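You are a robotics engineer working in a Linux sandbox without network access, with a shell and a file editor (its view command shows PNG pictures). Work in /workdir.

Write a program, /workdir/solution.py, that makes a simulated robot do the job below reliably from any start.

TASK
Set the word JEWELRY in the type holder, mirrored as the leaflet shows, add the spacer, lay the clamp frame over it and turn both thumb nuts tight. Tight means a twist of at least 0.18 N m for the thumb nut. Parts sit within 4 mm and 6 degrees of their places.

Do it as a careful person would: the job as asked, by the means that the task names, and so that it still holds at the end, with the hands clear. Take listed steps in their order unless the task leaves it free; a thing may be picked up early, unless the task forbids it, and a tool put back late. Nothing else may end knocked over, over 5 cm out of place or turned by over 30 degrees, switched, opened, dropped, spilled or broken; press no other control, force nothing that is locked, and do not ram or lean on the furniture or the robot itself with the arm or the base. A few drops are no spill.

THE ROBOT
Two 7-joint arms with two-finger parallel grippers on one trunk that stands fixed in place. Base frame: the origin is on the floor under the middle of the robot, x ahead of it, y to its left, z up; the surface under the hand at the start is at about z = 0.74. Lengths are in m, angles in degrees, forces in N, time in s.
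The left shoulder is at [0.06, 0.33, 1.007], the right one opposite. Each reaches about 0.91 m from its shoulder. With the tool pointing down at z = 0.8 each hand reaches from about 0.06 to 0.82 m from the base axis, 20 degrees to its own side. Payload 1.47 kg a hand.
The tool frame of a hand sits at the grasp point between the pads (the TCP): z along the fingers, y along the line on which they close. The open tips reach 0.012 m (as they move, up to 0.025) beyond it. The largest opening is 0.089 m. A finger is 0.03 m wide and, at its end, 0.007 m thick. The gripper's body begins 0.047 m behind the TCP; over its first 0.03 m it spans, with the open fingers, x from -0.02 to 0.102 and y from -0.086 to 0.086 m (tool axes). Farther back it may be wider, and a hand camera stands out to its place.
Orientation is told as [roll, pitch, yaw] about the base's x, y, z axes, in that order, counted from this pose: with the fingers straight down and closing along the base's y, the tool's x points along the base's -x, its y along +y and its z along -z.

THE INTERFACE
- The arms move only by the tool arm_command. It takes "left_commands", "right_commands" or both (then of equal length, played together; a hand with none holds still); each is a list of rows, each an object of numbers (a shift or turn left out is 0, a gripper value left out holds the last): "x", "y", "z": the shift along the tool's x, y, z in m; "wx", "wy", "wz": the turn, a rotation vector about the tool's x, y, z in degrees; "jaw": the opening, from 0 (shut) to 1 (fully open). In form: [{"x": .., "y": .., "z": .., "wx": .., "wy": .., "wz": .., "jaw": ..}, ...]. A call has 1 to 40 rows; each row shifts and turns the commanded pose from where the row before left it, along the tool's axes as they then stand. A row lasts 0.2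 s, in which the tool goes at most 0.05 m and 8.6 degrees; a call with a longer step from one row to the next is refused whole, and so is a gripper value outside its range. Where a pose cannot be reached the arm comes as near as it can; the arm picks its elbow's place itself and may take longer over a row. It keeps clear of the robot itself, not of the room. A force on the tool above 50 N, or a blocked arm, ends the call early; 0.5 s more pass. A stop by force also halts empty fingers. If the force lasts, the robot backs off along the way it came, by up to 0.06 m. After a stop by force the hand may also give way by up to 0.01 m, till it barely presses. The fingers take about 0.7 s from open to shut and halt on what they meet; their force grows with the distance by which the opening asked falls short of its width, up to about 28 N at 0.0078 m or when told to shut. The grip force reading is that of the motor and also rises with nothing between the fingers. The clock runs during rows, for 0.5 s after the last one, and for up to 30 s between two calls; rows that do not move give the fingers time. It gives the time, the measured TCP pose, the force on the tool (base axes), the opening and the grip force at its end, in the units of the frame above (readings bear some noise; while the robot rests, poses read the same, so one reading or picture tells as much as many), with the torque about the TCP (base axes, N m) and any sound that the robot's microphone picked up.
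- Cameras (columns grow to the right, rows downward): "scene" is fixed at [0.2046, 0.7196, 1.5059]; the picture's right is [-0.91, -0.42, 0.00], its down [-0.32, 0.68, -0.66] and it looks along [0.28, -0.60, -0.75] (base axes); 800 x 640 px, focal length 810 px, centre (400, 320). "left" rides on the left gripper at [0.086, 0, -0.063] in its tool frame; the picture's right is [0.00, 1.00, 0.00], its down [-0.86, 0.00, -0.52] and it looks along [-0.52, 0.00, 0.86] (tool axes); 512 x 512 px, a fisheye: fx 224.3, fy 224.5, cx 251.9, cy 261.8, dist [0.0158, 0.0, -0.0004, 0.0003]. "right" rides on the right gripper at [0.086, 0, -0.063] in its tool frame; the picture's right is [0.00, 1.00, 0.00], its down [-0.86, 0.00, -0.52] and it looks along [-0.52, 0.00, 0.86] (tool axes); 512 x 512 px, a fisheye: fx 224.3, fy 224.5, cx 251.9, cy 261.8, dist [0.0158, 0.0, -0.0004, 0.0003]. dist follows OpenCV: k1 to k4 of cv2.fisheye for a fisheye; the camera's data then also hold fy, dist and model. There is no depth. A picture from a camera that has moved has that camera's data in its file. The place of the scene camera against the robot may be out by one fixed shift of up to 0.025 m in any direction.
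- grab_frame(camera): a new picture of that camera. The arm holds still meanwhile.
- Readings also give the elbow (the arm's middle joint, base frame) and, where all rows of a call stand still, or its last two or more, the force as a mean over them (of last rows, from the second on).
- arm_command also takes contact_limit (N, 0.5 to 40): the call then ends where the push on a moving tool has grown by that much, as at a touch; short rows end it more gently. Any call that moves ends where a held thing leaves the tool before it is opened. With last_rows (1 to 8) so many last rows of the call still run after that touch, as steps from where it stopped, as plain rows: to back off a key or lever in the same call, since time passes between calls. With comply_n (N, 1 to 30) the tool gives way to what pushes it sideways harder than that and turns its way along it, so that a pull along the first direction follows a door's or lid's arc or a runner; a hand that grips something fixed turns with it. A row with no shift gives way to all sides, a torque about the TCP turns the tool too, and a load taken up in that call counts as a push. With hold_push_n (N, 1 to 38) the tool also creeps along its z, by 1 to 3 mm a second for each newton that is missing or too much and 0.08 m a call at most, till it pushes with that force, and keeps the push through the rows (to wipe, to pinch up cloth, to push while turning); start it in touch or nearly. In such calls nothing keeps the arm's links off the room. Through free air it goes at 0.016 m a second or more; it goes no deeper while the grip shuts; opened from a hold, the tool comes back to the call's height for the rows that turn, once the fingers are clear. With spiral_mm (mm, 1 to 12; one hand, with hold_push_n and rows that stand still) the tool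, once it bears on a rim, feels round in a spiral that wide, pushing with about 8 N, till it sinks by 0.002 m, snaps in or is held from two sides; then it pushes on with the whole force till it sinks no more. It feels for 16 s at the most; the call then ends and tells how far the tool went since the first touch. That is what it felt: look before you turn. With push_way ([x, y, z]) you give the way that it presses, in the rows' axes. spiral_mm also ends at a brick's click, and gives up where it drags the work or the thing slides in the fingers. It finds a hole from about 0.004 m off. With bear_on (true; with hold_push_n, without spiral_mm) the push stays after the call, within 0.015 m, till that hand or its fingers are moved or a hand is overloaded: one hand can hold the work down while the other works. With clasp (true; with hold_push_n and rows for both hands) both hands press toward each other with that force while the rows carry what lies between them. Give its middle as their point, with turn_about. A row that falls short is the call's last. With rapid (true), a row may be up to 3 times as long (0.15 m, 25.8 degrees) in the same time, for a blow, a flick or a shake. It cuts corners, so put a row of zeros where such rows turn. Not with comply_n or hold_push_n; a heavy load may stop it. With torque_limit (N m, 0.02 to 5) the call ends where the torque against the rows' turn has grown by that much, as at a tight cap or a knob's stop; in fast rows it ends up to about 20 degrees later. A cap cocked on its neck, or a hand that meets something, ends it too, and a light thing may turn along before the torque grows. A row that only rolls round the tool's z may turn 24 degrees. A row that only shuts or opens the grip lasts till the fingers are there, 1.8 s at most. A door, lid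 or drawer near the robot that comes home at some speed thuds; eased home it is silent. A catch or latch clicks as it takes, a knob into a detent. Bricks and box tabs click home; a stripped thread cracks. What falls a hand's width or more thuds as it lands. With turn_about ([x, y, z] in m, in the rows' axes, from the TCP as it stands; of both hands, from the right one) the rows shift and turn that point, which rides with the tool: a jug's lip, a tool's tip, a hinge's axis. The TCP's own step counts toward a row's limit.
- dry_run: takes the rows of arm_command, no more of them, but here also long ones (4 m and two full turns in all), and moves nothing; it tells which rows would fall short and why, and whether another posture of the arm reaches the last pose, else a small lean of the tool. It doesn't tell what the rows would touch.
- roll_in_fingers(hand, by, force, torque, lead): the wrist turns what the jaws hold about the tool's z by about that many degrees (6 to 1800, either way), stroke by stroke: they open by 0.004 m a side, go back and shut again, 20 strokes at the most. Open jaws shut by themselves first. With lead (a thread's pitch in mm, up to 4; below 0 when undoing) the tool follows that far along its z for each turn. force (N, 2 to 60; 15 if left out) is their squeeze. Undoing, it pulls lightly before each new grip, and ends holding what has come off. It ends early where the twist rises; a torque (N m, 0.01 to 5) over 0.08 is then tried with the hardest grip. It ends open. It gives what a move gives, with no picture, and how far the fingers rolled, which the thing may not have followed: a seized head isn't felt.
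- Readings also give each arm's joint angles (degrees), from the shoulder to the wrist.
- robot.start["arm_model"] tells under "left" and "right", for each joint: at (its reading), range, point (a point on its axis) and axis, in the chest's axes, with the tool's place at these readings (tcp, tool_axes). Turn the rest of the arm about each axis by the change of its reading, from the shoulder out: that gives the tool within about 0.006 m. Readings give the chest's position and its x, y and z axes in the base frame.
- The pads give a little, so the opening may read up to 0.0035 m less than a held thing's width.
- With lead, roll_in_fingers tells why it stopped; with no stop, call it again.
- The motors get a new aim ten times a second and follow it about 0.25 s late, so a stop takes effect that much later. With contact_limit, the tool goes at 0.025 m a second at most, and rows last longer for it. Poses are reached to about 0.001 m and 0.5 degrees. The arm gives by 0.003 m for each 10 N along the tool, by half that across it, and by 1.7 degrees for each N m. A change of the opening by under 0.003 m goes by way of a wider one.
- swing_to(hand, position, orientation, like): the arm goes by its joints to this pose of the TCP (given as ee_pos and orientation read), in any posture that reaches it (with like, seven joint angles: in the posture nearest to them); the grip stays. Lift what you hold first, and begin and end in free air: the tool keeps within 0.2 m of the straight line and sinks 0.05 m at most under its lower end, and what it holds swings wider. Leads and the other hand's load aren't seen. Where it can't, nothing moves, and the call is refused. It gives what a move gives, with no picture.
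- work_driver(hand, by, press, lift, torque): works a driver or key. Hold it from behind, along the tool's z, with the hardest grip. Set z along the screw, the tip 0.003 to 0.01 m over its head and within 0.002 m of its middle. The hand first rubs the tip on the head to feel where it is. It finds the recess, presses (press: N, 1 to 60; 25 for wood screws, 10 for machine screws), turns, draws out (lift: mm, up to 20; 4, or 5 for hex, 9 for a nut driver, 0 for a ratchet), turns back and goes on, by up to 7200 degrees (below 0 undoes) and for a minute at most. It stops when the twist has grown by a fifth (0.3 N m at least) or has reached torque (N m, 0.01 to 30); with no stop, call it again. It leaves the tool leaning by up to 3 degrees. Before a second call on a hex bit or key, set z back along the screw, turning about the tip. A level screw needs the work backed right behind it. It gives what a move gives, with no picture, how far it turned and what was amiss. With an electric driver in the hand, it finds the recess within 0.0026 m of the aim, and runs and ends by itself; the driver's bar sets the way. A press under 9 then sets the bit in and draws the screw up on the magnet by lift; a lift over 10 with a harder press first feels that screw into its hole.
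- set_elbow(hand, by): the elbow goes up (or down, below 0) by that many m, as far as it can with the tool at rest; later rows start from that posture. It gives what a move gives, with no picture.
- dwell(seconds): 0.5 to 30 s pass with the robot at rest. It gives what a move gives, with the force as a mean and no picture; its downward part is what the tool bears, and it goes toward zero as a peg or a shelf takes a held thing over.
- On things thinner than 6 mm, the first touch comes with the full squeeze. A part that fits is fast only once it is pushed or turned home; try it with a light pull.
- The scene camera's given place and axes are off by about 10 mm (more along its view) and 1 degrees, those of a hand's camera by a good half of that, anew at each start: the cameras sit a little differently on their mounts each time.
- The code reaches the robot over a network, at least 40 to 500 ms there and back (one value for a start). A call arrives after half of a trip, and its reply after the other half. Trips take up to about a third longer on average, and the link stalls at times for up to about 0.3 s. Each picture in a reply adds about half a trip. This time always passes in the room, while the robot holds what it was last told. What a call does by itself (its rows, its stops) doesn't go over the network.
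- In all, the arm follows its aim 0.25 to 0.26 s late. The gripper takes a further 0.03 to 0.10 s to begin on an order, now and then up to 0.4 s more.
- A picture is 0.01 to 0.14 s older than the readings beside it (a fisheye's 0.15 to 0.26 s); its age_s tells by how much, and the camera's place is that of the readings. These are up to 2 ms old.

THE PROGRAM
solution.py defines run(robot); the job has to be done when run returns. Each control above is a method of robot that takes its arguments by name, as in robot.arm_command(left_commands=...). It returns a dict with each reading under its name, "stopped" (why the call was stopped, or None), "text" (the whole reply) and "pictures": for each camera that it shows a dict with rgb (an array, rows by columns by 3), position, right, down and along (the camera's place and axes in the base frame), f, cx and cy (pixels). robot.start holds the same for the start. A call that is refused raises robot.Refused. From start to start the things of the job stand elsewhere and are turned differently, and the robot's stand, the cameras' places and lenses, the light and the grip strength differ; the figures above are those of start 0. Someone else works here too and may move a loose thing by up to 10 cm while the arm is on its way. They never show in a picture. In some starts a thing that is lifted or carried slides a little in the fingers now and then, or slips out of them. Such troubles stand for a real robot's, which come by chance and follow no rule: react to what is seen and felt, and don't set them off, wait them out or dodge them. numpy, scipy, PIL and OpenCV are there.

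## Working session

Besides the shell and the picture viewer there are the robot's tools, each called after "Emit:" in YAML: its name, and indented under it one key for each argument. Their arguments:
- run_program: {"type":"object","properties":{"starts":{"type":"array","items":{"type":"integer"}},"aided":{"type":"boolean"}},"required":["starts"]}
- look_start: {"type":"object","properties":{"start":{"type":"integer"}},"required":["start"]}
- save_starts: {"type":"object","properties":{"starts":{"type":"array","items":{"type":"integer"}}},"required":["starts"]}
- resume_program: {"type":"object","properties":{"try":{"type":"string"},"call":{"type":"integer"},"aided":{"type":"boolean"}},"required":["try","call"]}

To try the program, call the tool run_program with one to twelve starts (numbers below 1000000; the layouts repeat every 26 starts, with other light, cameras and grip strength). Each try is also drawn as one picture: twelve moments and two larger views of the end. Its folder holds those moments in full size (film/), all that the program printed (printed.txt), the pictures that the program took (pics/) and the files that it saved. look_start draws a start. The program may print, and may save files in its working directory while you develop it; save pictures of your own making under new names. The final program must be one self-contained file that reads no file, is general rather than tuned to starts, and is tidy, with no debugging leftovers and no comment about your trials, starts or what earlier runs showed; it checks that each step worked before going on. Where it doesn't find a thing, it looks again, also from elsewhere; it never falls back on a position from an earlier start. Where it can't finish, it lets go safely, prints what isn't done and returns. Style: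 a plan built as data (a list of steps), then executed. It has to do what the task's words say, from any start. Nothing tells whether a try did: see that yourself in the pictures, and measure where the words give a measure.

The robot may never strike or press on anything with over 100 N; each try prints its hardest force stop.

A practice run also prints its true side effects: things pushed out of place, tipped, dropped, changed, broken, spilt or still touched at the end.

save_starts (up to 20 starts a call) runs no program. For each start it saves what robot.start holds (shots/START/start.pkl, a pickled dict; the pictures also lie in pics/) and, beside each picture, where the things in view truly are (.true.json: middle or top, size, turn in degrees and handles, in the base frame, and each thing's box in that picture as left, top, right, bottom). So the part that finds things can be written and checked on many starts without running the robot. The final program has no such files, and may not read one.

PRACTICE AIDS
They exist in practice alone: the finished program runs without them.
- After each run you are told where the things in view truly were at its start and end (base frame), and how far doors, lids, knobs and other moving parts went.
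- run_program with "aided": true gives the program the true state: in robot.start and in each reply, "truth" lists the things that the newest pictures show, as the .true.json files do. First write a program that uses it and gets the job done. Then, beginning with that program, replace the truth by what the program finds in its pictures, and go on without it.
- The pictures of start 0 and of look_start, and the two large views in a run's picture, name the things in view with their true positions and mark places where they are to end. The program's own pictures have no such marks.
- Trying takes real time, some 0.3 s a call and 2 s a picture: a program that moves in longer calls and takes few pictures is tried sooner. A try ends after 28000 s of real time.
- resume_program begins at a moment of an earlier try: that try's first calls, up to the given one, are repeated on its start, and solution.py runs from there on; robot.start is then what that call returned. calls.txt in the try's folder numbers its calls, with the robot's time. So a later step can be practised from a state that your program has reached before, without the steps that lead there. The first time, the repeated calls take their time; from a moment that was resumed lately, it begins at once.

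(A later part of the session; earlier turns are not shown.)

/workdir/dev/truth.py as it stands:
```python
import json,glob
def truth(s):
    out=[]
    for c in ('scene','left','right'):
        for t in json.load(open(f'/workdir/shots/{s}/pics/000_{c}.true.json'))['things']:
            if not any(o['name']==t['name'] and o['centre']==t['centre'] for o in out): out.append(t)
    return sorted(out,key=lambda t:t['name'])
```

View /tmp/m0.png

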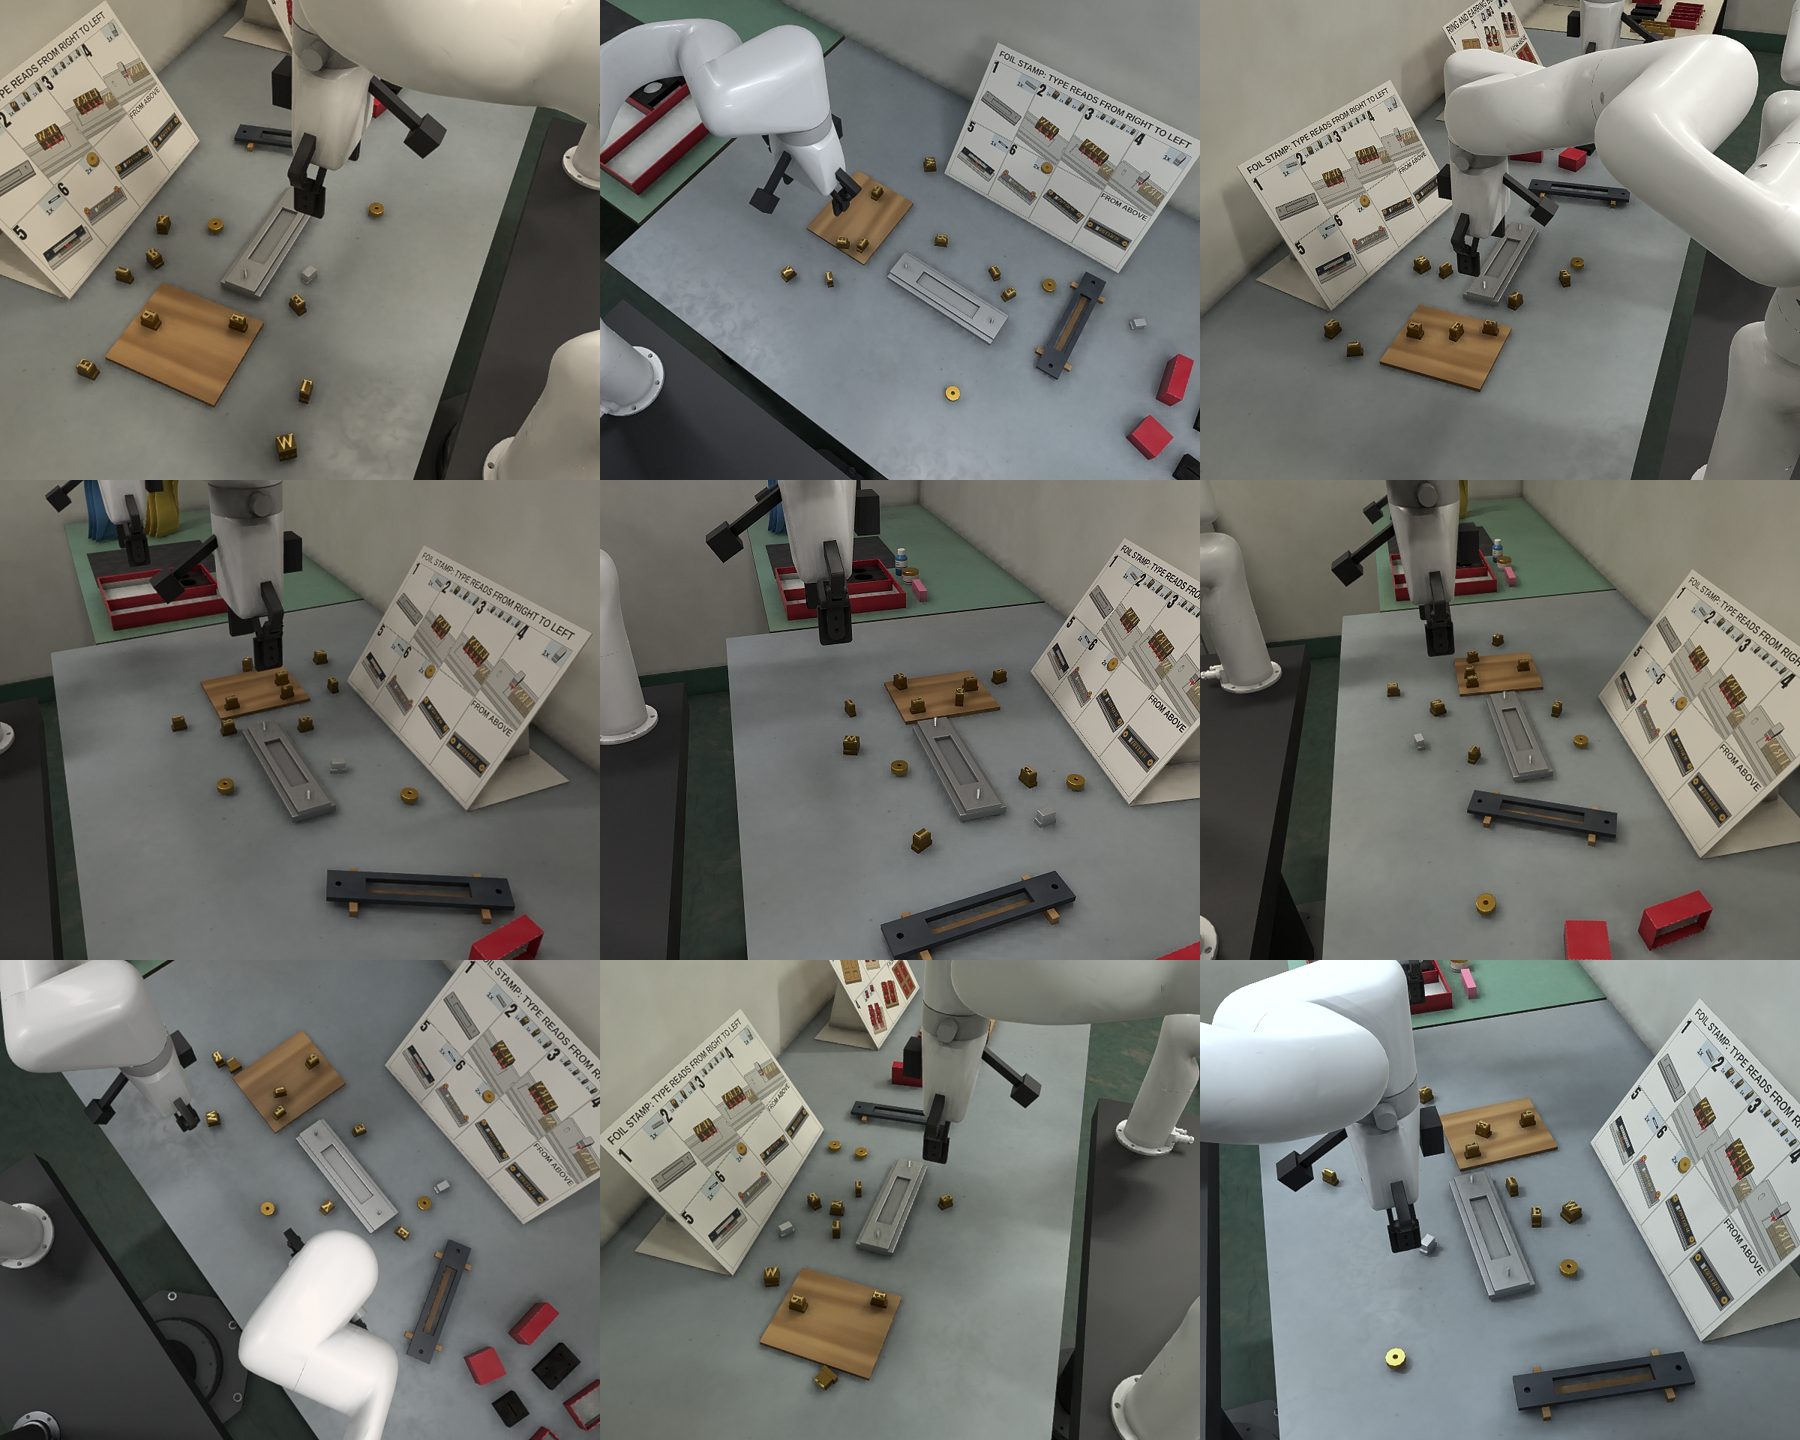

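```bash
cd /workdir/dev; python3 -c "
from truth import *
for s in range(26):
    for t in truth(s):
        if t['tilt'] and 'box' not in t['name']: print(s,t)
print(set(k for s in range(26) for t in truth(s) for k in t))
for s in range(26):
    print(s,[t['name'] for t in truth(s) if t['name'].startswith('letter') and t['foot_top_z'][0]>0.741])
"

```

```text
3 {'name': 'letter y type', 'centre': [0.584, 0.403, 0.756], 'size': [0.018, 0.027, 0.025], 'yaw': -29.0, 'tilt': 15, 'foot_top_z': [0.74, 0.772], 'box': [322, 236, 338, 256]}
6 {'name': 'letter l type', 'centre': [0.592, 0.376, 0.747], 'size': [0.014, 0.027, 0.025], 'yaw': 44.0, 'tilt': 90, 'foot_top_z': [0.74, 0.754], 'box': [302, 130, 323, 153]}
7 {'name': 'letter e type', 'centre': [0.523, 0.417, 0.747], 'size': [0.015, 0.027, 0.025], 'yaw': -112.0, 'tilt': 90, 'foot_top_z': [0.74, 0.755], 'box': [286, 540, 318, 574]}
17 {'name': 'letter y type', 'centre': [0.603, 0.23, 0.757], 'size': [0.018, 0.027, 0.025], 'yaw': 149.0, 'tilt': 19, 'foot_top_z': [0.74, 0.774], 'box': [337, 435, 365, 466]}
18 {'name': 'letter w type', 'centre': [0.512, 0.26, 0.756], 'size': [0.023, 0.027, 0.025], 'yaw': 171.0, 'tilt': 24, 'foot_top_z': [0.74, 0.772], 'box': [239, 327, 262, 352]}
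20 {'name': 'letter j type', 'centre': [0.673, 0.277, 0.746], 'size': [0.012, 0.027, 0.025], 'yaw': 3.0, 'tilt': 90, 'foot_top_z': [0.74, 0.752], 'box': [418, 209, 438, 227]}
{'size', 'tilt', 'box', 'foot_top_z', 'name', 'yaw', 'centre'}
0 ['letter f type', 'letter p type']
1 ['letter e type', 'letter f type', 'letter p type']
2 ['letter e type', 'letter f type', 'letter p type']
3 ['letter f type', 'letter j type', 'letter p type']
4 ['letter e type', 'letter f type', 'letter p type', 'letter y type']
5 ['letter e type', 'letter f type', 'letter j type', 'letter p type']
6 ['letter f type', 'letter j type', 'letter p type']
7 ['letter f type']
8 ['letter e type', 'letter f type', 'letter p type']
9 ['letter f type']
10 ['letter f type', 'letter r type']
11 ['letter f type', 'letter p type']
12 ['letter f type', 'letter p type', 'letter r type']
13 ['letter f type', 'letter p type']
14 ['letter f type', 'letter y type']
15 ['letter f type']
16 ['letter f type']
17 ['letter e type', 'letter f type', 'letter p type']
18 ['letter e type', 'letter f type', 'letter p type']
19 ['letter f type', 'letter y type']
20 ['letter f type', 'letter p type']
21 ['letter f type', 'letter j type']
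22 ['letter e type', 'letter f type', 'letter p type']
23 ['letter f type', 'letter j type', 'letter p type', 'letter r type']
24 ['letter f type', 'letter p type']
25 ['letter f type', 'letter l type', 'letter p type']
```

Emit:
look_start:
  start: 6

```text
time: 0.0
left_ee_pos: [0.4365, 0.2605, 1.0031]
left_orientation: [0.0, 0.0, 0.0]
left_contact_force: [0.0, 0.5, 0.3]
left_wrist_torque: [-0.01, 0.0, -0.02]
left_width: 0.089
left_grasp_force: 0.0
left_joint angles: [56.8, -24.3, -40.0, 128.7, -16.2, 71.1, -155.2]
left_elbow: [0.04, 0.4181, 1.2937]
right_ee_pos: [0.4515, -0.1019, 0.9996]
right_orientation: [0.0, 0.0, 0.0]
right_contact_force: [-0.8, 0.4, -0.2]
right_wrist_torque: [0.03, -0.03, 0.03]
right_width: 0.0886
right_grasp_force: 0.0
right_joint angles: [30.2, -4.3, 0.0, 116.3, 0.0, 68.0, -149.8]
right_elbow: [0.0848, -0.3131, 1.3012]
chest position: [0.0001, 0.0001, 1.0072]
chest axes: [[1.0, 0.0, 0.0], [0.0, 1.0, 0.0], [0.0, 0.0, 1.0]]
pictures: runs/003_start6/pics/000_scene.png, runs/003_start6/pics/000_right.png, runs/003_start6/pics/000_left.png
```

View /workdir/runs/003_start6/pics/000_scene.png

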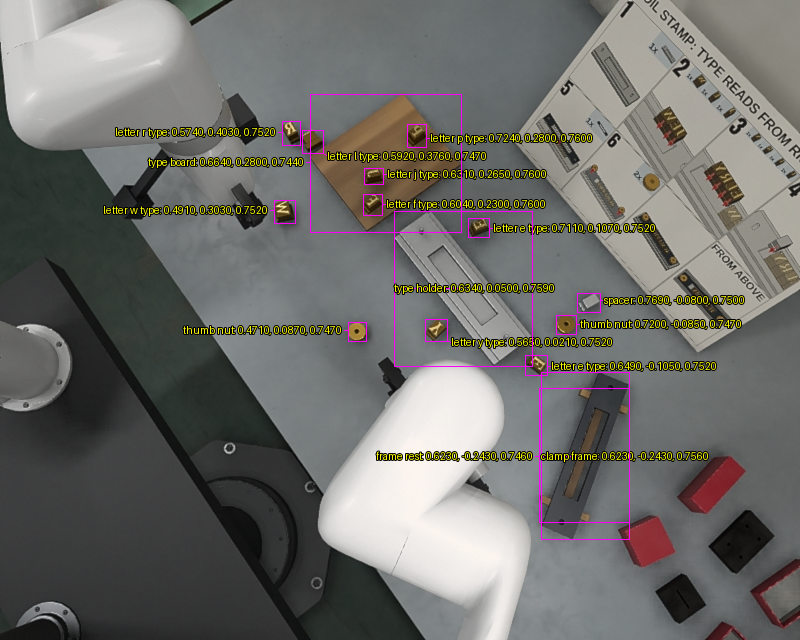

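```bash
cd /workdir; cat > dev/base.py <<'E'
import time, pickle
import numpy as np
from scipy.spatial.transform import Rotation as Rot
R0 = np.diag([-1.0, 1.0, -1.0])
def rpy(r, p, y): return Rot.from_euler('xyz', [r, p, y], degrees=True).as_matrix() @ R0
class Arm:
    def __init__(s, robot):
        s.r = robot; s.last = robot.start; s.log = []
    def pose(s, h):
        return np.array(s.last[h + '_ee_pos']), rpy(*s.last[h + '_orientation'])
    def move(s, h, p, R=None, jaw=None, step=0.045, turn=8.0, **kw):
        p0, Ra = s.pose(h)
        R = Ra if R is None else R
        p = np.array(p, float)
        rv = Rot.from_matrix(Ra.T @ R).as_rotvec()
        n = max(1, int(np.ceil(max(np.linalg.norm(p - p0) / step, np.degrees(np.linalg.norm(rv)) / turn))))
        rows = []
        Rk = Ra
        for k in range(n):
            d = Rk.T @ (p - p0) / n
            w = np.degrees(rv) / n
            row = dict(x=d[0], y=d[1], z=d[2], wx=w[0], wy=w[1], wz=w[2])
            if jaw is not None: row['jaw'] = jaw
            rows.append({a: float(b) for a, b in row.items()})
            Rk = Rk @ Rot.from_rotvec(rv / n).as_matrix()
        for i in range(0, n, 40):
            t = time.time()
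            s.last = s.r.arm_command(**{h + '_commands': rows[i:i + 40]}, **kw)
        q, Rq = s.pose(h)
        print('move', h, n, 'err mm', np.round((q - p) * 1000, 1), 'deg', np.round(np.degrees(Rot.from_matrix(Rq @ R.T).as_rotvec()), 2), s.last['stopped'], list(s.last['pictures']), 't', s.last['time'], 'F', s.last[h+'_contact_force'], 'w', s.last[h+'_width'], 'J', s.last[h+'_joint angles'])
        return s.last
    def snap(s, h, tag=''):
        r = s.r.grab_frame(camera=h)
        s.log.append(dict(tag=tag, hand=h, pic=r['pictures'][h], last={k: v for k, v in s.last.items() if k != 'pictures'}, keys={k: v for k, v in r.items() if k != 'pictures'}))
        return r['pictures'][h]
    def save(s, name): pickle.dump(s.log, open(name, 'wb'))
E
cat dev/base.py > solution.py; cat >> solution.py <<'E'
def run(robot):
    a = Arm(robot)
    a.move('right', [0.35, -0.4, 1.05])
    print(a.last['text'])
    for p, o in [([0.56, 0.15, 0.95], (0, 0, 0)), ([0.56, 0.15, 0.90], (0, -25, 0)), ([0.60, 0.10, 0.86], (0, 25, 0)),
                 ([0.534, 0.10, 0.82], (0, 0, 0)), ([0.534, 0.10, 0.82], (0, 0, 90)), ([0.534, 0.19, 0.81], (0, 0, 90)), ([0.534, 0.19, 0.81], (0, 0, 180)), ([0.534, 0.01, 0.81], (0, 0, 180)), ([0.534, 0.01, 0.81], (0, 0, 270))]:
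        a.move('left', p, rpy(*o))
        a.snap('left')
    print(a.log[-1]['keys'])
    for j in (0.6, 0.4, 0.25, 0.0):
        a.move('left', a.pose('left')[0], jaw=j)
        a.snap('left')
    a.save('explore1.pkl')
E
```

```text
(no output)
```

Emit:
run_program:
  starts: [0]
  aided: true

```text
start 0: the program ran to its end; ended at 29 s after 27 calls; force stops 0; side effects: none; picture: runs/004_start0/film.png
truly, at the start (base frame, m): letter j type middle [0.715, 0.272, 0.752], turned -86.0 degrees; letter e type middle [0.44, 0.207, 0.752], turned -118.0 degrees; letter w type middle [0.36, 0.416, 0.753], turned -141.0 degrees; letter e type middle [0.661, 0.434, 0.753], turned 93.0 degrees; letter l type middle [0.369, 0.334, 0.752], turned 8.0 degrees; letter r type middle [0.691, 0.222, 0.752], turned 71.0 degrees; letter y type middle [0.719, 0.151, 0.752], turned -161.0 degrees; spacer middle [0.448, 0.147, 0.75], turned 161.0 degrees; clamp frame middle [0.613, -0.147, 0.756], turned 13.0 degrees; thumb nut middle [0.639, 0.114, 0.747], turned -150.0 degrees; thumb nut middle [0.402, -0.039, 0.747], turned -87.0 degrees; letter f type middle [0.504, 0.28, 0.76], turned -88.0 degrees; type holder middle [0.534, 0.1, 0.759], turned -90.0 degrees; type board middle [0.564, 0.33, 0.744], turned -90.0 degrees; frame rest middle [0.613, -0.147, 0.746], turned -77.0 degrees; letter p type middle [0.624, 0.33, 0.76], turned -89.0 degrees
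truly, at the end (base frame, m): letter j type middle [0.715, 0.272, 0.752], turned -86.0 degrees; letter e type middle [0.44, 0.207, 0.752], turned -118.0 degrees; letter w type middle [0.36, 0.416, 0.753], turned -141.0 degrees; letter e type middle [0.661, 0.434, 0.753], turned 93.0 degrees; letter l type middle [0.369, 0.334, 0.752], turned 8.0 degrees; letter r type middle [0.691, 0.222, 0.752], turned 71.0 degrees; letter y type middle [0.719, 0.151, 0.752], turned -161.0 degrees; spacer middle [0.448, 0.147, 0.75], turned 161.0 degrees; clamp frame middle [0.613, -0.147, 0.756], turned 13.0 degrees; thumb nut middle [0.639, 0.114, 0.747], turned -150.0 degrees; thumb nut middle [0.402, -0.039, 0.747], turned -87.0 degrees; type holder middle [0.534, 0.1, 0.759], turned -90.0 degrees; frame rest middle [0.613, -0.147, 0.746], turned -77.0 degrees; letter f type middle [0.504, 0.28, 0.76], turned -88.0 degrees; type board middle [0.564, 0.33, 0.744], turned -90.0 degrees; letter p type middle [0.624, 0.33, 0.76], turned -89.0 degrees
53], 'size': [0.023, 0.027, 0.025], 'yaw': -141.0, 'tilt': 0, 'foot_top_z': [0.74, 0.765]}, {'name': 'letter e type', 'centre': [0.661, 0.434, 0.753], 'size': [0.015, 0.027, 0.025], 'yaw': 93.0, 'tilt': 0, 'foot_top_z': [0.74, 0.765]}, {'name': 'letter l type', 'centre': [0.369, 0.334, 0.752], 'size': [0.014, 0.027, 0.025], 'yaw': 8.0, 'tilt': 0, 'foot_top_z': [0.74, 0.765]}, {'name': 'letter r type', 'centre': [0.691, 0.222, 0.752], 'size': [0.017, 0.027, 0.025], 'yaw': 71.0, 'tilt': 0, 'foot_top_z': [0.74, 0.765]}, {'name': 'letter y type', 'centre': [0.719, 0.151, 0.752], 'size': [0.018, 0.027, 0.025], 'yaw': -161.0, 'tilt': 0, 'foot_top_z': [0.74, 0.765]}, {'name': 'spacer', 'centre': [0.448, 0.147, 0.75], 'size': [0.014, 0.027, 0.021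], 'yaw': 161.0, 'tilt': 0, 'foot_top_z': [0.74, 0.761]}, {'name': 'clamp frame', 'centre': [0.613, -0.147, 0.756], 'size': [0.228, 0.044, 0.008], 'yaw': 13.0, 'tilt': 0, 'foot_top_z': [0.752, 0.76]}, {'name': 'thumb nut', 'centre': [0.639, 0.114, 0.747], 'size': [0.027, 0.027, 0.014], 'yaw': -150.0, 'tilt': 0, 'foot_top_z': [0.74, 0.754]}, {'name': 'thumb nut', 'centre': [0.402, -0.039, 0.747], 'size': [0.027, 0.027, 0.014], 'yaw': -87.0, 'tilt': 0, 'foot_top_z': [0.74, 0.754]}, {'name': 'type holder', 'centre': [0.534, 0.1, 0.759], 'size': [0.24, 0.07, 0.038], 'yaw': -90.0, 'tilt': 0, 'foot_top_z': [0.74, 0.778]}, {'name': 'frame rest', 'centre': [0.613, -0.147, 0.746], 'size': [0.07, 0.17, 0.012], 'yaw': -77.0, 'tilt': 0, 'foot_top_z': [0.74, 0.752]}, {'name': 'letter f type', 'centre': [0.504, 0.28, 0.76], 'size': [0.013, 0.027, 0.025], 'yaw': -88.0, 'tilt': 0, 'foot_top_z': [0.748, 0.773]}, {'name': 'type board', 'centre': [0.564, 0.33, 0.744], 'size': [0.15, 0.18, 0.008], 'yaw': -90.0, 'tilt': 0, 'foot_top_z': [0.74, 0.748]}, {'name': 'letter p type', 'centre': [0.624, 0.33, 0.76], 'size': [0.016, 0.027, 0.025], 'yaw': -89.0, 'tilt': 0, 'foot_top_z': [0.748, 0.773]}]}
move left 1 err mm [ 0.4  0.1 -0.3] deg [-0.   0.  -0.1] None [] t 24.8 F [-1.0, 0.7, -0.2] w 0.0528 J [86.1, 57.7, -69.3, 98.2, 58.6, 68.3, 90.0]
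move left 1 err mm [0.  0.1 0. ] deg [0. 0. 0.] None [] t 26.0 F [-0.1, -0.2, 0.2] w 0.0363 J [86.1, 57.7, -69.3, 98.2, 58.6, 68.3, 90.0]
move left 1 err mm [ 0.  -0.1  0. ] deg [0. 0. 0.] None [] t 27.2 F [0.2, 0.6, -1.1] w 0.0219 J [86.1, 57.7, -69.3, 98.2, 58.6, 68.3, 90.0]
move left 1 err mm [0.  0.1 0. ] deg [0. 0. 0.] None [] t 28.4 F [-0.2, 0.0, 0.9] w 0.0 J [86.1, 57.7, -69.3, 98.2, 58.6, 68.3, 90.0]
```

```bash
cd /workdir; ls runs/004_start0 runs/004_start0/pics; cut -c1-260 runs/004_start0/printed.txt | head -40; head -c 1200 runs/004_start0/calls.txt; python3 -c "
from PIL import Image
import glob
fs=sorted(glob.glob('runs/004_start0/pics/*left.png'))
print(len(fs))
W=Image.new('RGB',(512*4,512*3))
for i,f in enumerate(fs[-13:-1]): W.paste(Image.open(f),(i%4*512,i//4*512))
W.save('/tmp/a.png')
"
```

```text
runs/004_start0:
calls.txt
explore1.pkl
film
film.png
pics
printed.txt
solution.py

runs/004_start0/pics:
000_left.json
000_left.png
000_right.json
000_right.png
000_scene.json
000_scene.png
003_left.json
003_left.png
006_left.json
006_left.png
008_left.json
008_left.png
011_left.json
011_left.png
013_left.json
013_left.png
015_left.json
015_left.png
018_left.json
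018_left.png
020_left.json
020_left.png
023_left.json
023_left.png
025_left.json
025_left.png
027_left.json
027_left.png
029_left.json
029_left.png
031_left.json
031_left.png
move right 9 err mm [-1.   1.   0.4] deg [0. 0. 0.] None [] t 3.2 F [0.8, 0.2, -0.8] w 0.0889 J [35.3, -45.7, -33.1, 133.8, -23.1, 87.2, -168.0]
time: 3.2
left_ee_pos: [0.3826, 0.2604, 1.081]
left_orientation: [0.0, 0.0, 0.0]
left_contact_force: [0.1, -0.2, -1.3]
left_wrist_torque: [0.01, -0.01, -0.01]
left_width: 0.0885
left_grasp_force: 0.1
left_joint angles: [50.7, -33.8, -27.8, 124.7, -15.1, 86.1, -151.8]
left_elbow: [0.0022, 0.443, 1.274]
right_ee_pos: [0.349, -0.399, 1.0504]
right_orientation: [0.0, 0.0, 0.0]
right_contact_force: [0.8, 0.2, -0.8]
right_wrist_torque: [0.0, 0.0, -0.01]
right_width: 0.0889
right_grasp_force: 0.0
right_joint angles: [35.3, -45.7, -33.1, 133.8, -23.1, 87.2, -168.0]
right_elbow: [-0.0714, -0.4546, 1.2437]
right joints allow a turn about the tool's z of: [360.0, -70.0]
chest position: [-0.0001, 0.0001, 1.007]
chest axes: [[1.0, 0.0, 0.0], [0.0, 1.0, 0.0], [0.0, 0.0, 1.0]]
move left 6 err mm [ 2.5 -1.4 -0.9] deg [0.1 0.1 0.1] None [] t 5.0 F [-0.6, 0.5, 0.2] w 0.0885 J [52.3, 16.0, -36.2, 103.2, 10.3, 64.3, -167.3]
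move left 4 err mm [-3.4 -1.9  0.1] deg [-0.   0.1  0.1] None [] t 6.7 F [-0.3, -0.3, -0.3] w 0.0885 J [60.8, 5.3, -39.6, 132.8, -16.5, 20.6, -143.7]
move left 7 err mm [1.1 3.8 0. ] deg [-0.09 -0.2  -0.06] None [] t 9.1 F [0.9, 0.8, 0.0] w 0.0885 J [30.3, 54.1, -22.2, 55.0, 23.5, 98.2, -168.8]
move left 4 err mm [ 0.9 -0.7  0.4] deg [-0.1  0.1  0. ] None [] t 10.7 F [-0.7, 0.7, 0.1] w 0.0885 J [54.2, 25.2, -30.5, 113.5, 17.8, 45.9, -166.4]
move left 12 err mm [-0.3  0.1  1. ] deg [-0.1 -0.2 -0.1] None [] t 13.9 F [-0.3, 0.1, 0.6] w 0.0885 J [69.7, 30.8, -47.9, 113.2, 30.2, 49.0, -84.8]
move left 3 err mm [-0.7 -1.  -0.9] deg [0.3 0.1 0. ] None [] t 15.2 F [-0.5, -0.2, -0.4] w 0.0885 J [64.4, 27.2, -49.9, 121.0, 29.4, 44.8, -94.1]
move left 12 err mm [0.2 1.  1.3] deg [-0.1  0.   0. ] None [] t 18.6 F [1.0, -0.4, 1.1] w 0.0885 J [76.4, 37.7, -65.0, 119.5, 44.8, 52.2, -14.5]
move left 5 err mm [ 0.4  1.6 -0.6] deg [ 0.1  0.1 -0. ] None [] t 20.4 F [-0.3, 0.2, 1.2] w 0.0885 J [80.4, 47.7, -57.8, 100.0, 46.5, 59.7, 5.5]
move left 12 err mm [ 0.  -2.5  1.6] deg [-0.2  0.1 -0. ] None [] t 23.6 F [0.2, -0.4, 0.3] w 0.0885 J [86.3, 57.7, -69.4, 98.3, 58.7, 68.3, 90.2]
{'stopped': None, 'text': 'taken', 'taken': '', 'truth': [{'name': 'letter j type', 'centre': [0.715, 0.272, 0.752], 'size': [0.012, 0.027, 0.025], 'yaw': -86.0, 'tilt': 0, 'foot_top_z': [0.74, 0.765]}, {'name': 'letter e type', 'centre': [0.44, 0.207, 0.752],
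move left 1 err mm [ 0.4  0.1 -0.3] deg [-0.   0.  -0.1] None [] t 24.8 F [-1.0, 0.7, -0.2] w 0.0528 J [86.1, 57.7, -69.3, 98.2, 58.6, 68.3, 90.0]
move left 1 err mm [0.  0.1 0. ] deg [0. 0. 0.] None [] t 26.0 F [-0.1, -0.2, 0.2] w 0.0363 J [86.1, 57.7, -69.3, 98.2, 58.6, 68.3, 90.0]
move left 1 err mm [ 0.  -0.1  0. ] deg [0. 0. 0.] None [] t 27.2 F [0.2, 0.6, -1.1] w 0.0219 J [86.1, 57.7, -69.3, 98.2, 58.6, 68.3, 90.0]
move left 1 err mm [0.  0.1 0. ] deg [0. 0. 0.] None [] t 28.4 F [-0.2, 0.0, 0.9] w 0.0 J [86.1, 57.7, -69.3, 98.2, 58.6, 68.3, 90.0]
1 3.2 s arm_command
2 5.0 s arm_command
3 5.1 s grab_frame
4 6.7 s arm_command
5 6.8 s grab_frame
6 9.1 s arm_command
7 9.2 s grab_frame
8 10.7 s arm_command
9 10.8 s grab_frame
10 13.9 s arm_command
11 14.0 s grab_frame
12 15.2 s arm_command
13 15.4 s grab_frame
14 18.6 s arm_command
15 18.7 s grab_frame
16 20.4 s arm_command
17 20.5 s grab_frame
18 23.6 s arm_command
19 23.7 s grab_frame
20 24.8 s arm_command
21 24.9 s grab_frame
22 26.0 s arm_command
23 26.1 s grab_frame
24 27.2 s arm_command
25 27.3 s grab_frame
26 28.4 s arm_command
27 28.6 s grab_frame
14
```

View /tmp/a.png

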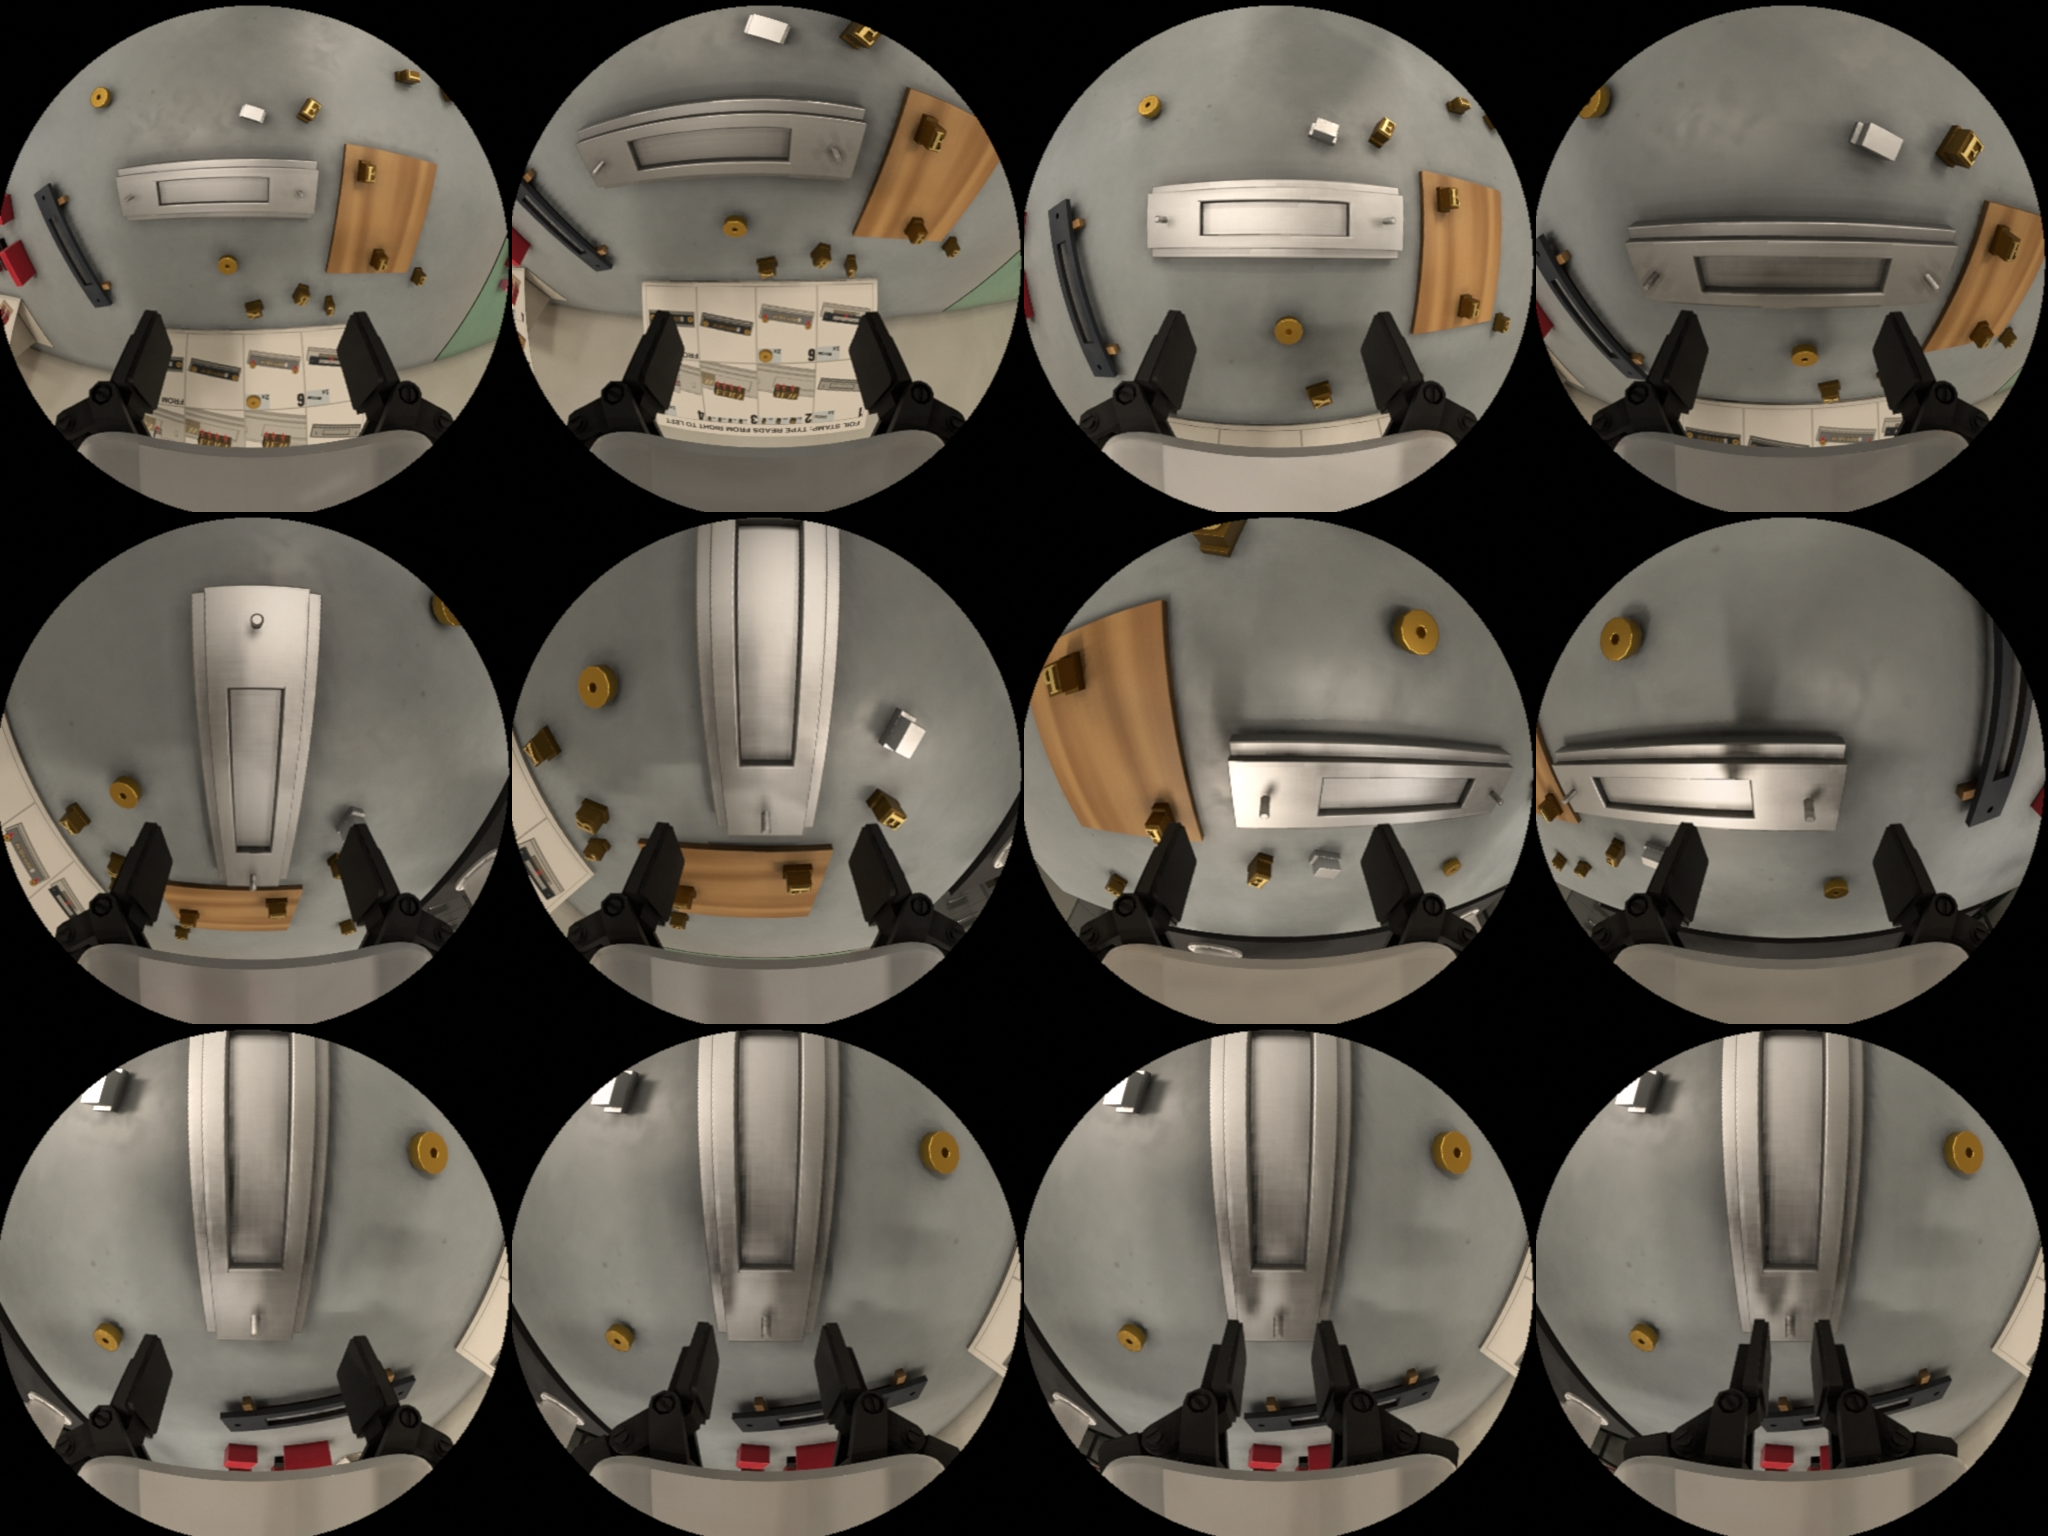

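```bash
cd /workdir/dev; cat > k1.py <<'E'
import pickle, numpy as np
from base import *
st=pickle.load(open('../shots/0/start.pkl','rb'))
log=pickle.load(open('../runs/004_start0/explore1.pkl','rb'))
m=st['arm_model']['left']
def fk(q):
    R=np.eye(3);t=np.zeros(3)
    for p,a,d in zip(m['point'],m['axis'],np.array(q)-m['at']):
        Ri=Rot.from_rotvec(np.array(a)*np.radians(d)).as_matrix()
        t=t+R@(p-Ri@p);R=R@Ri
    return R@m['tcp']+t+[0,0,1.007],R@np.array(m['tool_axes']).T
for l in log:
    p,R=fk(l['last']['left_joint angles'])
    Rr=rpy(*l['last']['left_orientation']); pr=np.array(l['last']['left_ee_pos'])
    c=l['pic']
    print(np.round((p-pr)*1e3,1),np.round(np.degrees(Rot.from_matrix(R@Rr.T).as_rotvec()),2), np.round(Rr.T@(c['position']-pr)*1e3,1), np.round(Rr.T@c['along'],4), np.round(Rr.T@c['right'],4),c['age_s'])
for s in range(0,26,3):
    st=pickle.load(open(f'../shots/{s}/start.pkl','rb'))
    for h in ('left','right'):
        c=st['pictures'][h];Rr=rpy(*st[h+'_orientation']);pr=np.array(st[h+'_ee_pos'])
        print(s,h,np.round(Rr.T@(c['position']-pr)*1e3,1), np.round(Rr.T@c['along'],4), np.round(Rr.T@c['right'],4),c['f'],c['fy'],c['cx'],c['cy'],c['dist'])
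E
python3 k1.py; python3 -c "
from PIL import Image
W=Image.new('RGB',(1500,1000))
for i,s in enumerate([0,1,2,3,4,5]):
    W.paste(Image.open(f'/workdir/shots/{s}/pics/000_left.png').crop((40,280,480,480)).resize((748,340),Image.BICUBIC),(i%2*750,i//2*333))
W.save('/tmp/a.png')
"
```

```text
[0.1 0.2 0.1] [ 0.04  0.02 -0.03] [ 85.9  -0.5 -62.7] [-0.5166 -0.0021  0.8563] [-0.0011  1.      0.0017] 0.189
[ 0.2 -0.4  0.3] [ 0.01 -0.09 -0.12] [ 86.1   0.3 -63.4] [-0.518  -0.0012  0.8554] [9.0e-04 1.0e+00 1.9e-03] 0.169
[-0.   0.4 -0.5] [0.05 0.02 0.11] [ 86.3  -0.2 -63.1] [-0.5171 -0.0018  0.8559] [-2.0e-04  1.0e+00  2.1e-03] 0.158
[-0.1  0.4 -0.3] [-0.05  0.04  0.07] [ 86.6  -0.1 -62.9] [-0.5168 -0.0013  0.8561] [-4.0e-04  1.0e+00  1.3e-03] 0.182
[-0.2 -0.  -0.2] [ 0.04  0.03 -0.01] [ 86.5   0.5 -63.2] [-5.166e-01 -3.000e-04  8.562e-01] [-1.4e-03  1.0e+00 -5.0e-04] 0.17
[0.1 0.2 0.2] [-0.03 -0.02 -0.07] [ 86.   -0.5 -63.6] [-5.163e-01 -1.000e-04  8.564e-01] [1.1e-03 1.0e+00 8.0e-04] 0.183
[-0.3 -0.2  0. ] [-0.06  0.07 -0.06] [ 84.9   0.3 -63.5] [-0.5177  0.002   0.8556] [ 0.0011  1.     -0.0017] 0.157
[ 0.  -0.6  0.4] [-0.12 -0.08  0.02] [ 85.8   0.5 -63.8] [-0.5162  0.0033  0.8564] [-3.e-04  1.e+00 -4.e-03] 0.158
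[ 0.   0.  -0.1] [-0.03 -0.    0.04] [ 86.5   0.8 -63.4] [-5.184e-01 -5.000e-04  8.551e-01] [-0.001  1.    -0.   ] 0.189
[ 0.4  0.7 -0.1] [ 0.02  0.03 -0.03] [ 86.2   0.2 -63.4] [-0.5183 -0.0009  0.8551] [-7.e-04  1.e+00  6.e-04] 0.189
[ 0.4  0.6 -0.1] [ 0.02  0.03 -0.03] [ 86.1   0.2 -63.4] [-0.5183 -0.001   0.8551] [-7.e-04  1.e+00  7.e-04] 0.182
[ 0.4  0.7 -0.1] [ 0.02  0.03 -0.03] [ 86.2   0.2 -63.4] [-0.5183 -0.001   0.8551] [-8.e-04  1.e+00  7.e-04] 0.171
[ 0.4  0.6 -0.1] [ 0.02  0.03 -0.03] [ 86.1   0.2 -63.4] [-0.5183 -0.0009  0.8551] [-7.e-04  1.e+00  6.e-04] 0.158
0 left [ 86.2  -0.3 -63.3] [-0.517  -0.0011  0.8559] [7.0e-04 1.0e+00 1.7e-03] 224.3 224.5 251.9 261.8 [ 0.0158  0.     -0.0004  0.0003]
0 right [ 85.6   0.1 -63.7] [-0.5171 -0.001   0.8559] [5.0e-04 1.0e+00 1.5e-03] 224.3 224.5 251.9 261.8 [ 0.0158  0.     -0.0004  0.0003]
3 left [ 86.7  -0.  -63.5] [-0.5168 -0.0013  0.8561] [-1.e-03  1.e+00  9.e-04] 224.3 224.5 251.9 261.8 [ 0.0158  0.     -0.0004  0.0003]
3 right [ 86.   -0.4 -63.5] [-5.166e-01 -3.000e-04  8.562e-01] [4.e-04 1.e+00 6.e-04] 224.3 224.5 251.9 261.8 [ 0.0158  0.     -0.0004  0.0003]
6 left [ 85.9   0.  -63.5] [-0.5148 -0.0025  0.8573] [-0.0013  1.      0.0021] 224.3 224.5 251.9 261.8 [ 0.0158  0.     -0.0004  0.0003]
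6 right [ 86.5   0.8 -63.2] [-0.5147 -0.0022  0.8574] [-0.0013  1.      0.0018] 224.3 224.5 251.9 261.8 [ 0.0158  0.     -0.0004  0.0003]
9 left [ 86.4  -0.4 -63.5] [-0.5165  0.0013  0.8563] [ 9.e-04  1.e+00 -9.e-04] 224.3 224.5 251.9 261.8 [ 0.0158  0.     -0.0004  0.0003]
9 right [ 85.5  -0.1 -63.2] [-5.167e-01  8.000e-04  8.561e-01] [ 9.e-04  1.e+00 -4.e-04] 224.3 224.5 251.9 261.8 [ 0.0158  0.     -0.0004  0.0003]
12 left [ 85.9   0.1 -63.6] [-0.5152  0.0011  0.857 ] [-1.0e-04  1.0e+00 -1.3e-03] 224.3 224.5 251.9 261.8 [ 0.0158  0.     -0.0004  0.0003]
12 right [ 87.    0.4 -63.3] [-0.5153  0.0012  0.857 ] [ 2.0e-04  1.0e+00 -1.2e-03] 224.3 224.5 251.9 261.8 [ 0.0158  0.     -0.0004  0.0003]
15 left [ 86.3   0.3 -63.4] [-5.174e-01 -3.000e-04  8.557e-01] [5.e-04 1.e+00 6.e-04] 224.3 224.5 251.9 261.8 [ 0.0158  0.     -0.0004  0.0003]
15 right [ 86.4  -0.3 -63.3] [-5.175e-01 -5.000e-04  8.556e-01] [1.e-04 1.e+00 6.e-04] 224.3 224.5 251.9 261.8 [ 0.0158  0.     -0.0004  0.0003]
18 left [ 86.    0.4 -63.2] [-0.5175 -0.0019  0.8557] [-0.0015  1.      0.0014] 224.3 224.5 251.9 261.8 [ 0.0158  0.     -0.0004  0.0003]
18 right [ 87.    0.1 -63.6] [-0.5173 -0.001   0.8557] [0.     1.     0.0012] 224.3 224.5 251.9 261.8 [ 0.0158  0.     -0.0004  0.0003]
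21 left [ 86.4  -0.2 -63.4] [-5.169e-01  5.000e-04  8.560e-01] [ 4.e-04  1.e+00 -3.e-04] 224.3 224.5 251.9 261.8 [ 0.0158  0.     -0.0004  0.0003]
21 right [ 85.7  -0.5 -63.5] [-5.169e-01  6.000e-04  8.560e-01] [ 7.e-04  1.e+00 -3.e-04] 224.3 224.5 251.9 261.8 [ 0.0158  0.     -0.0004  0.0003]
24 left [ 86.6  -0.1 -63.4] [-5.159e-01 -6.000e-04  8.567e-01] [0.e+00 1.e+00 8.e-04] 224.3 224.5 251.9 261.8 [ 0.0158  0.     -0.0004  0.0003]
24 right [ 86.2  -0.5 -63.1] [-5.165e-01 -3.000e-04  8.563e-01] [2.e-04 1.e+00 4.e-04] 224.3 224.5 251.9 261.8 [ 0.0158  0.     -0.0004  0.0003]
```

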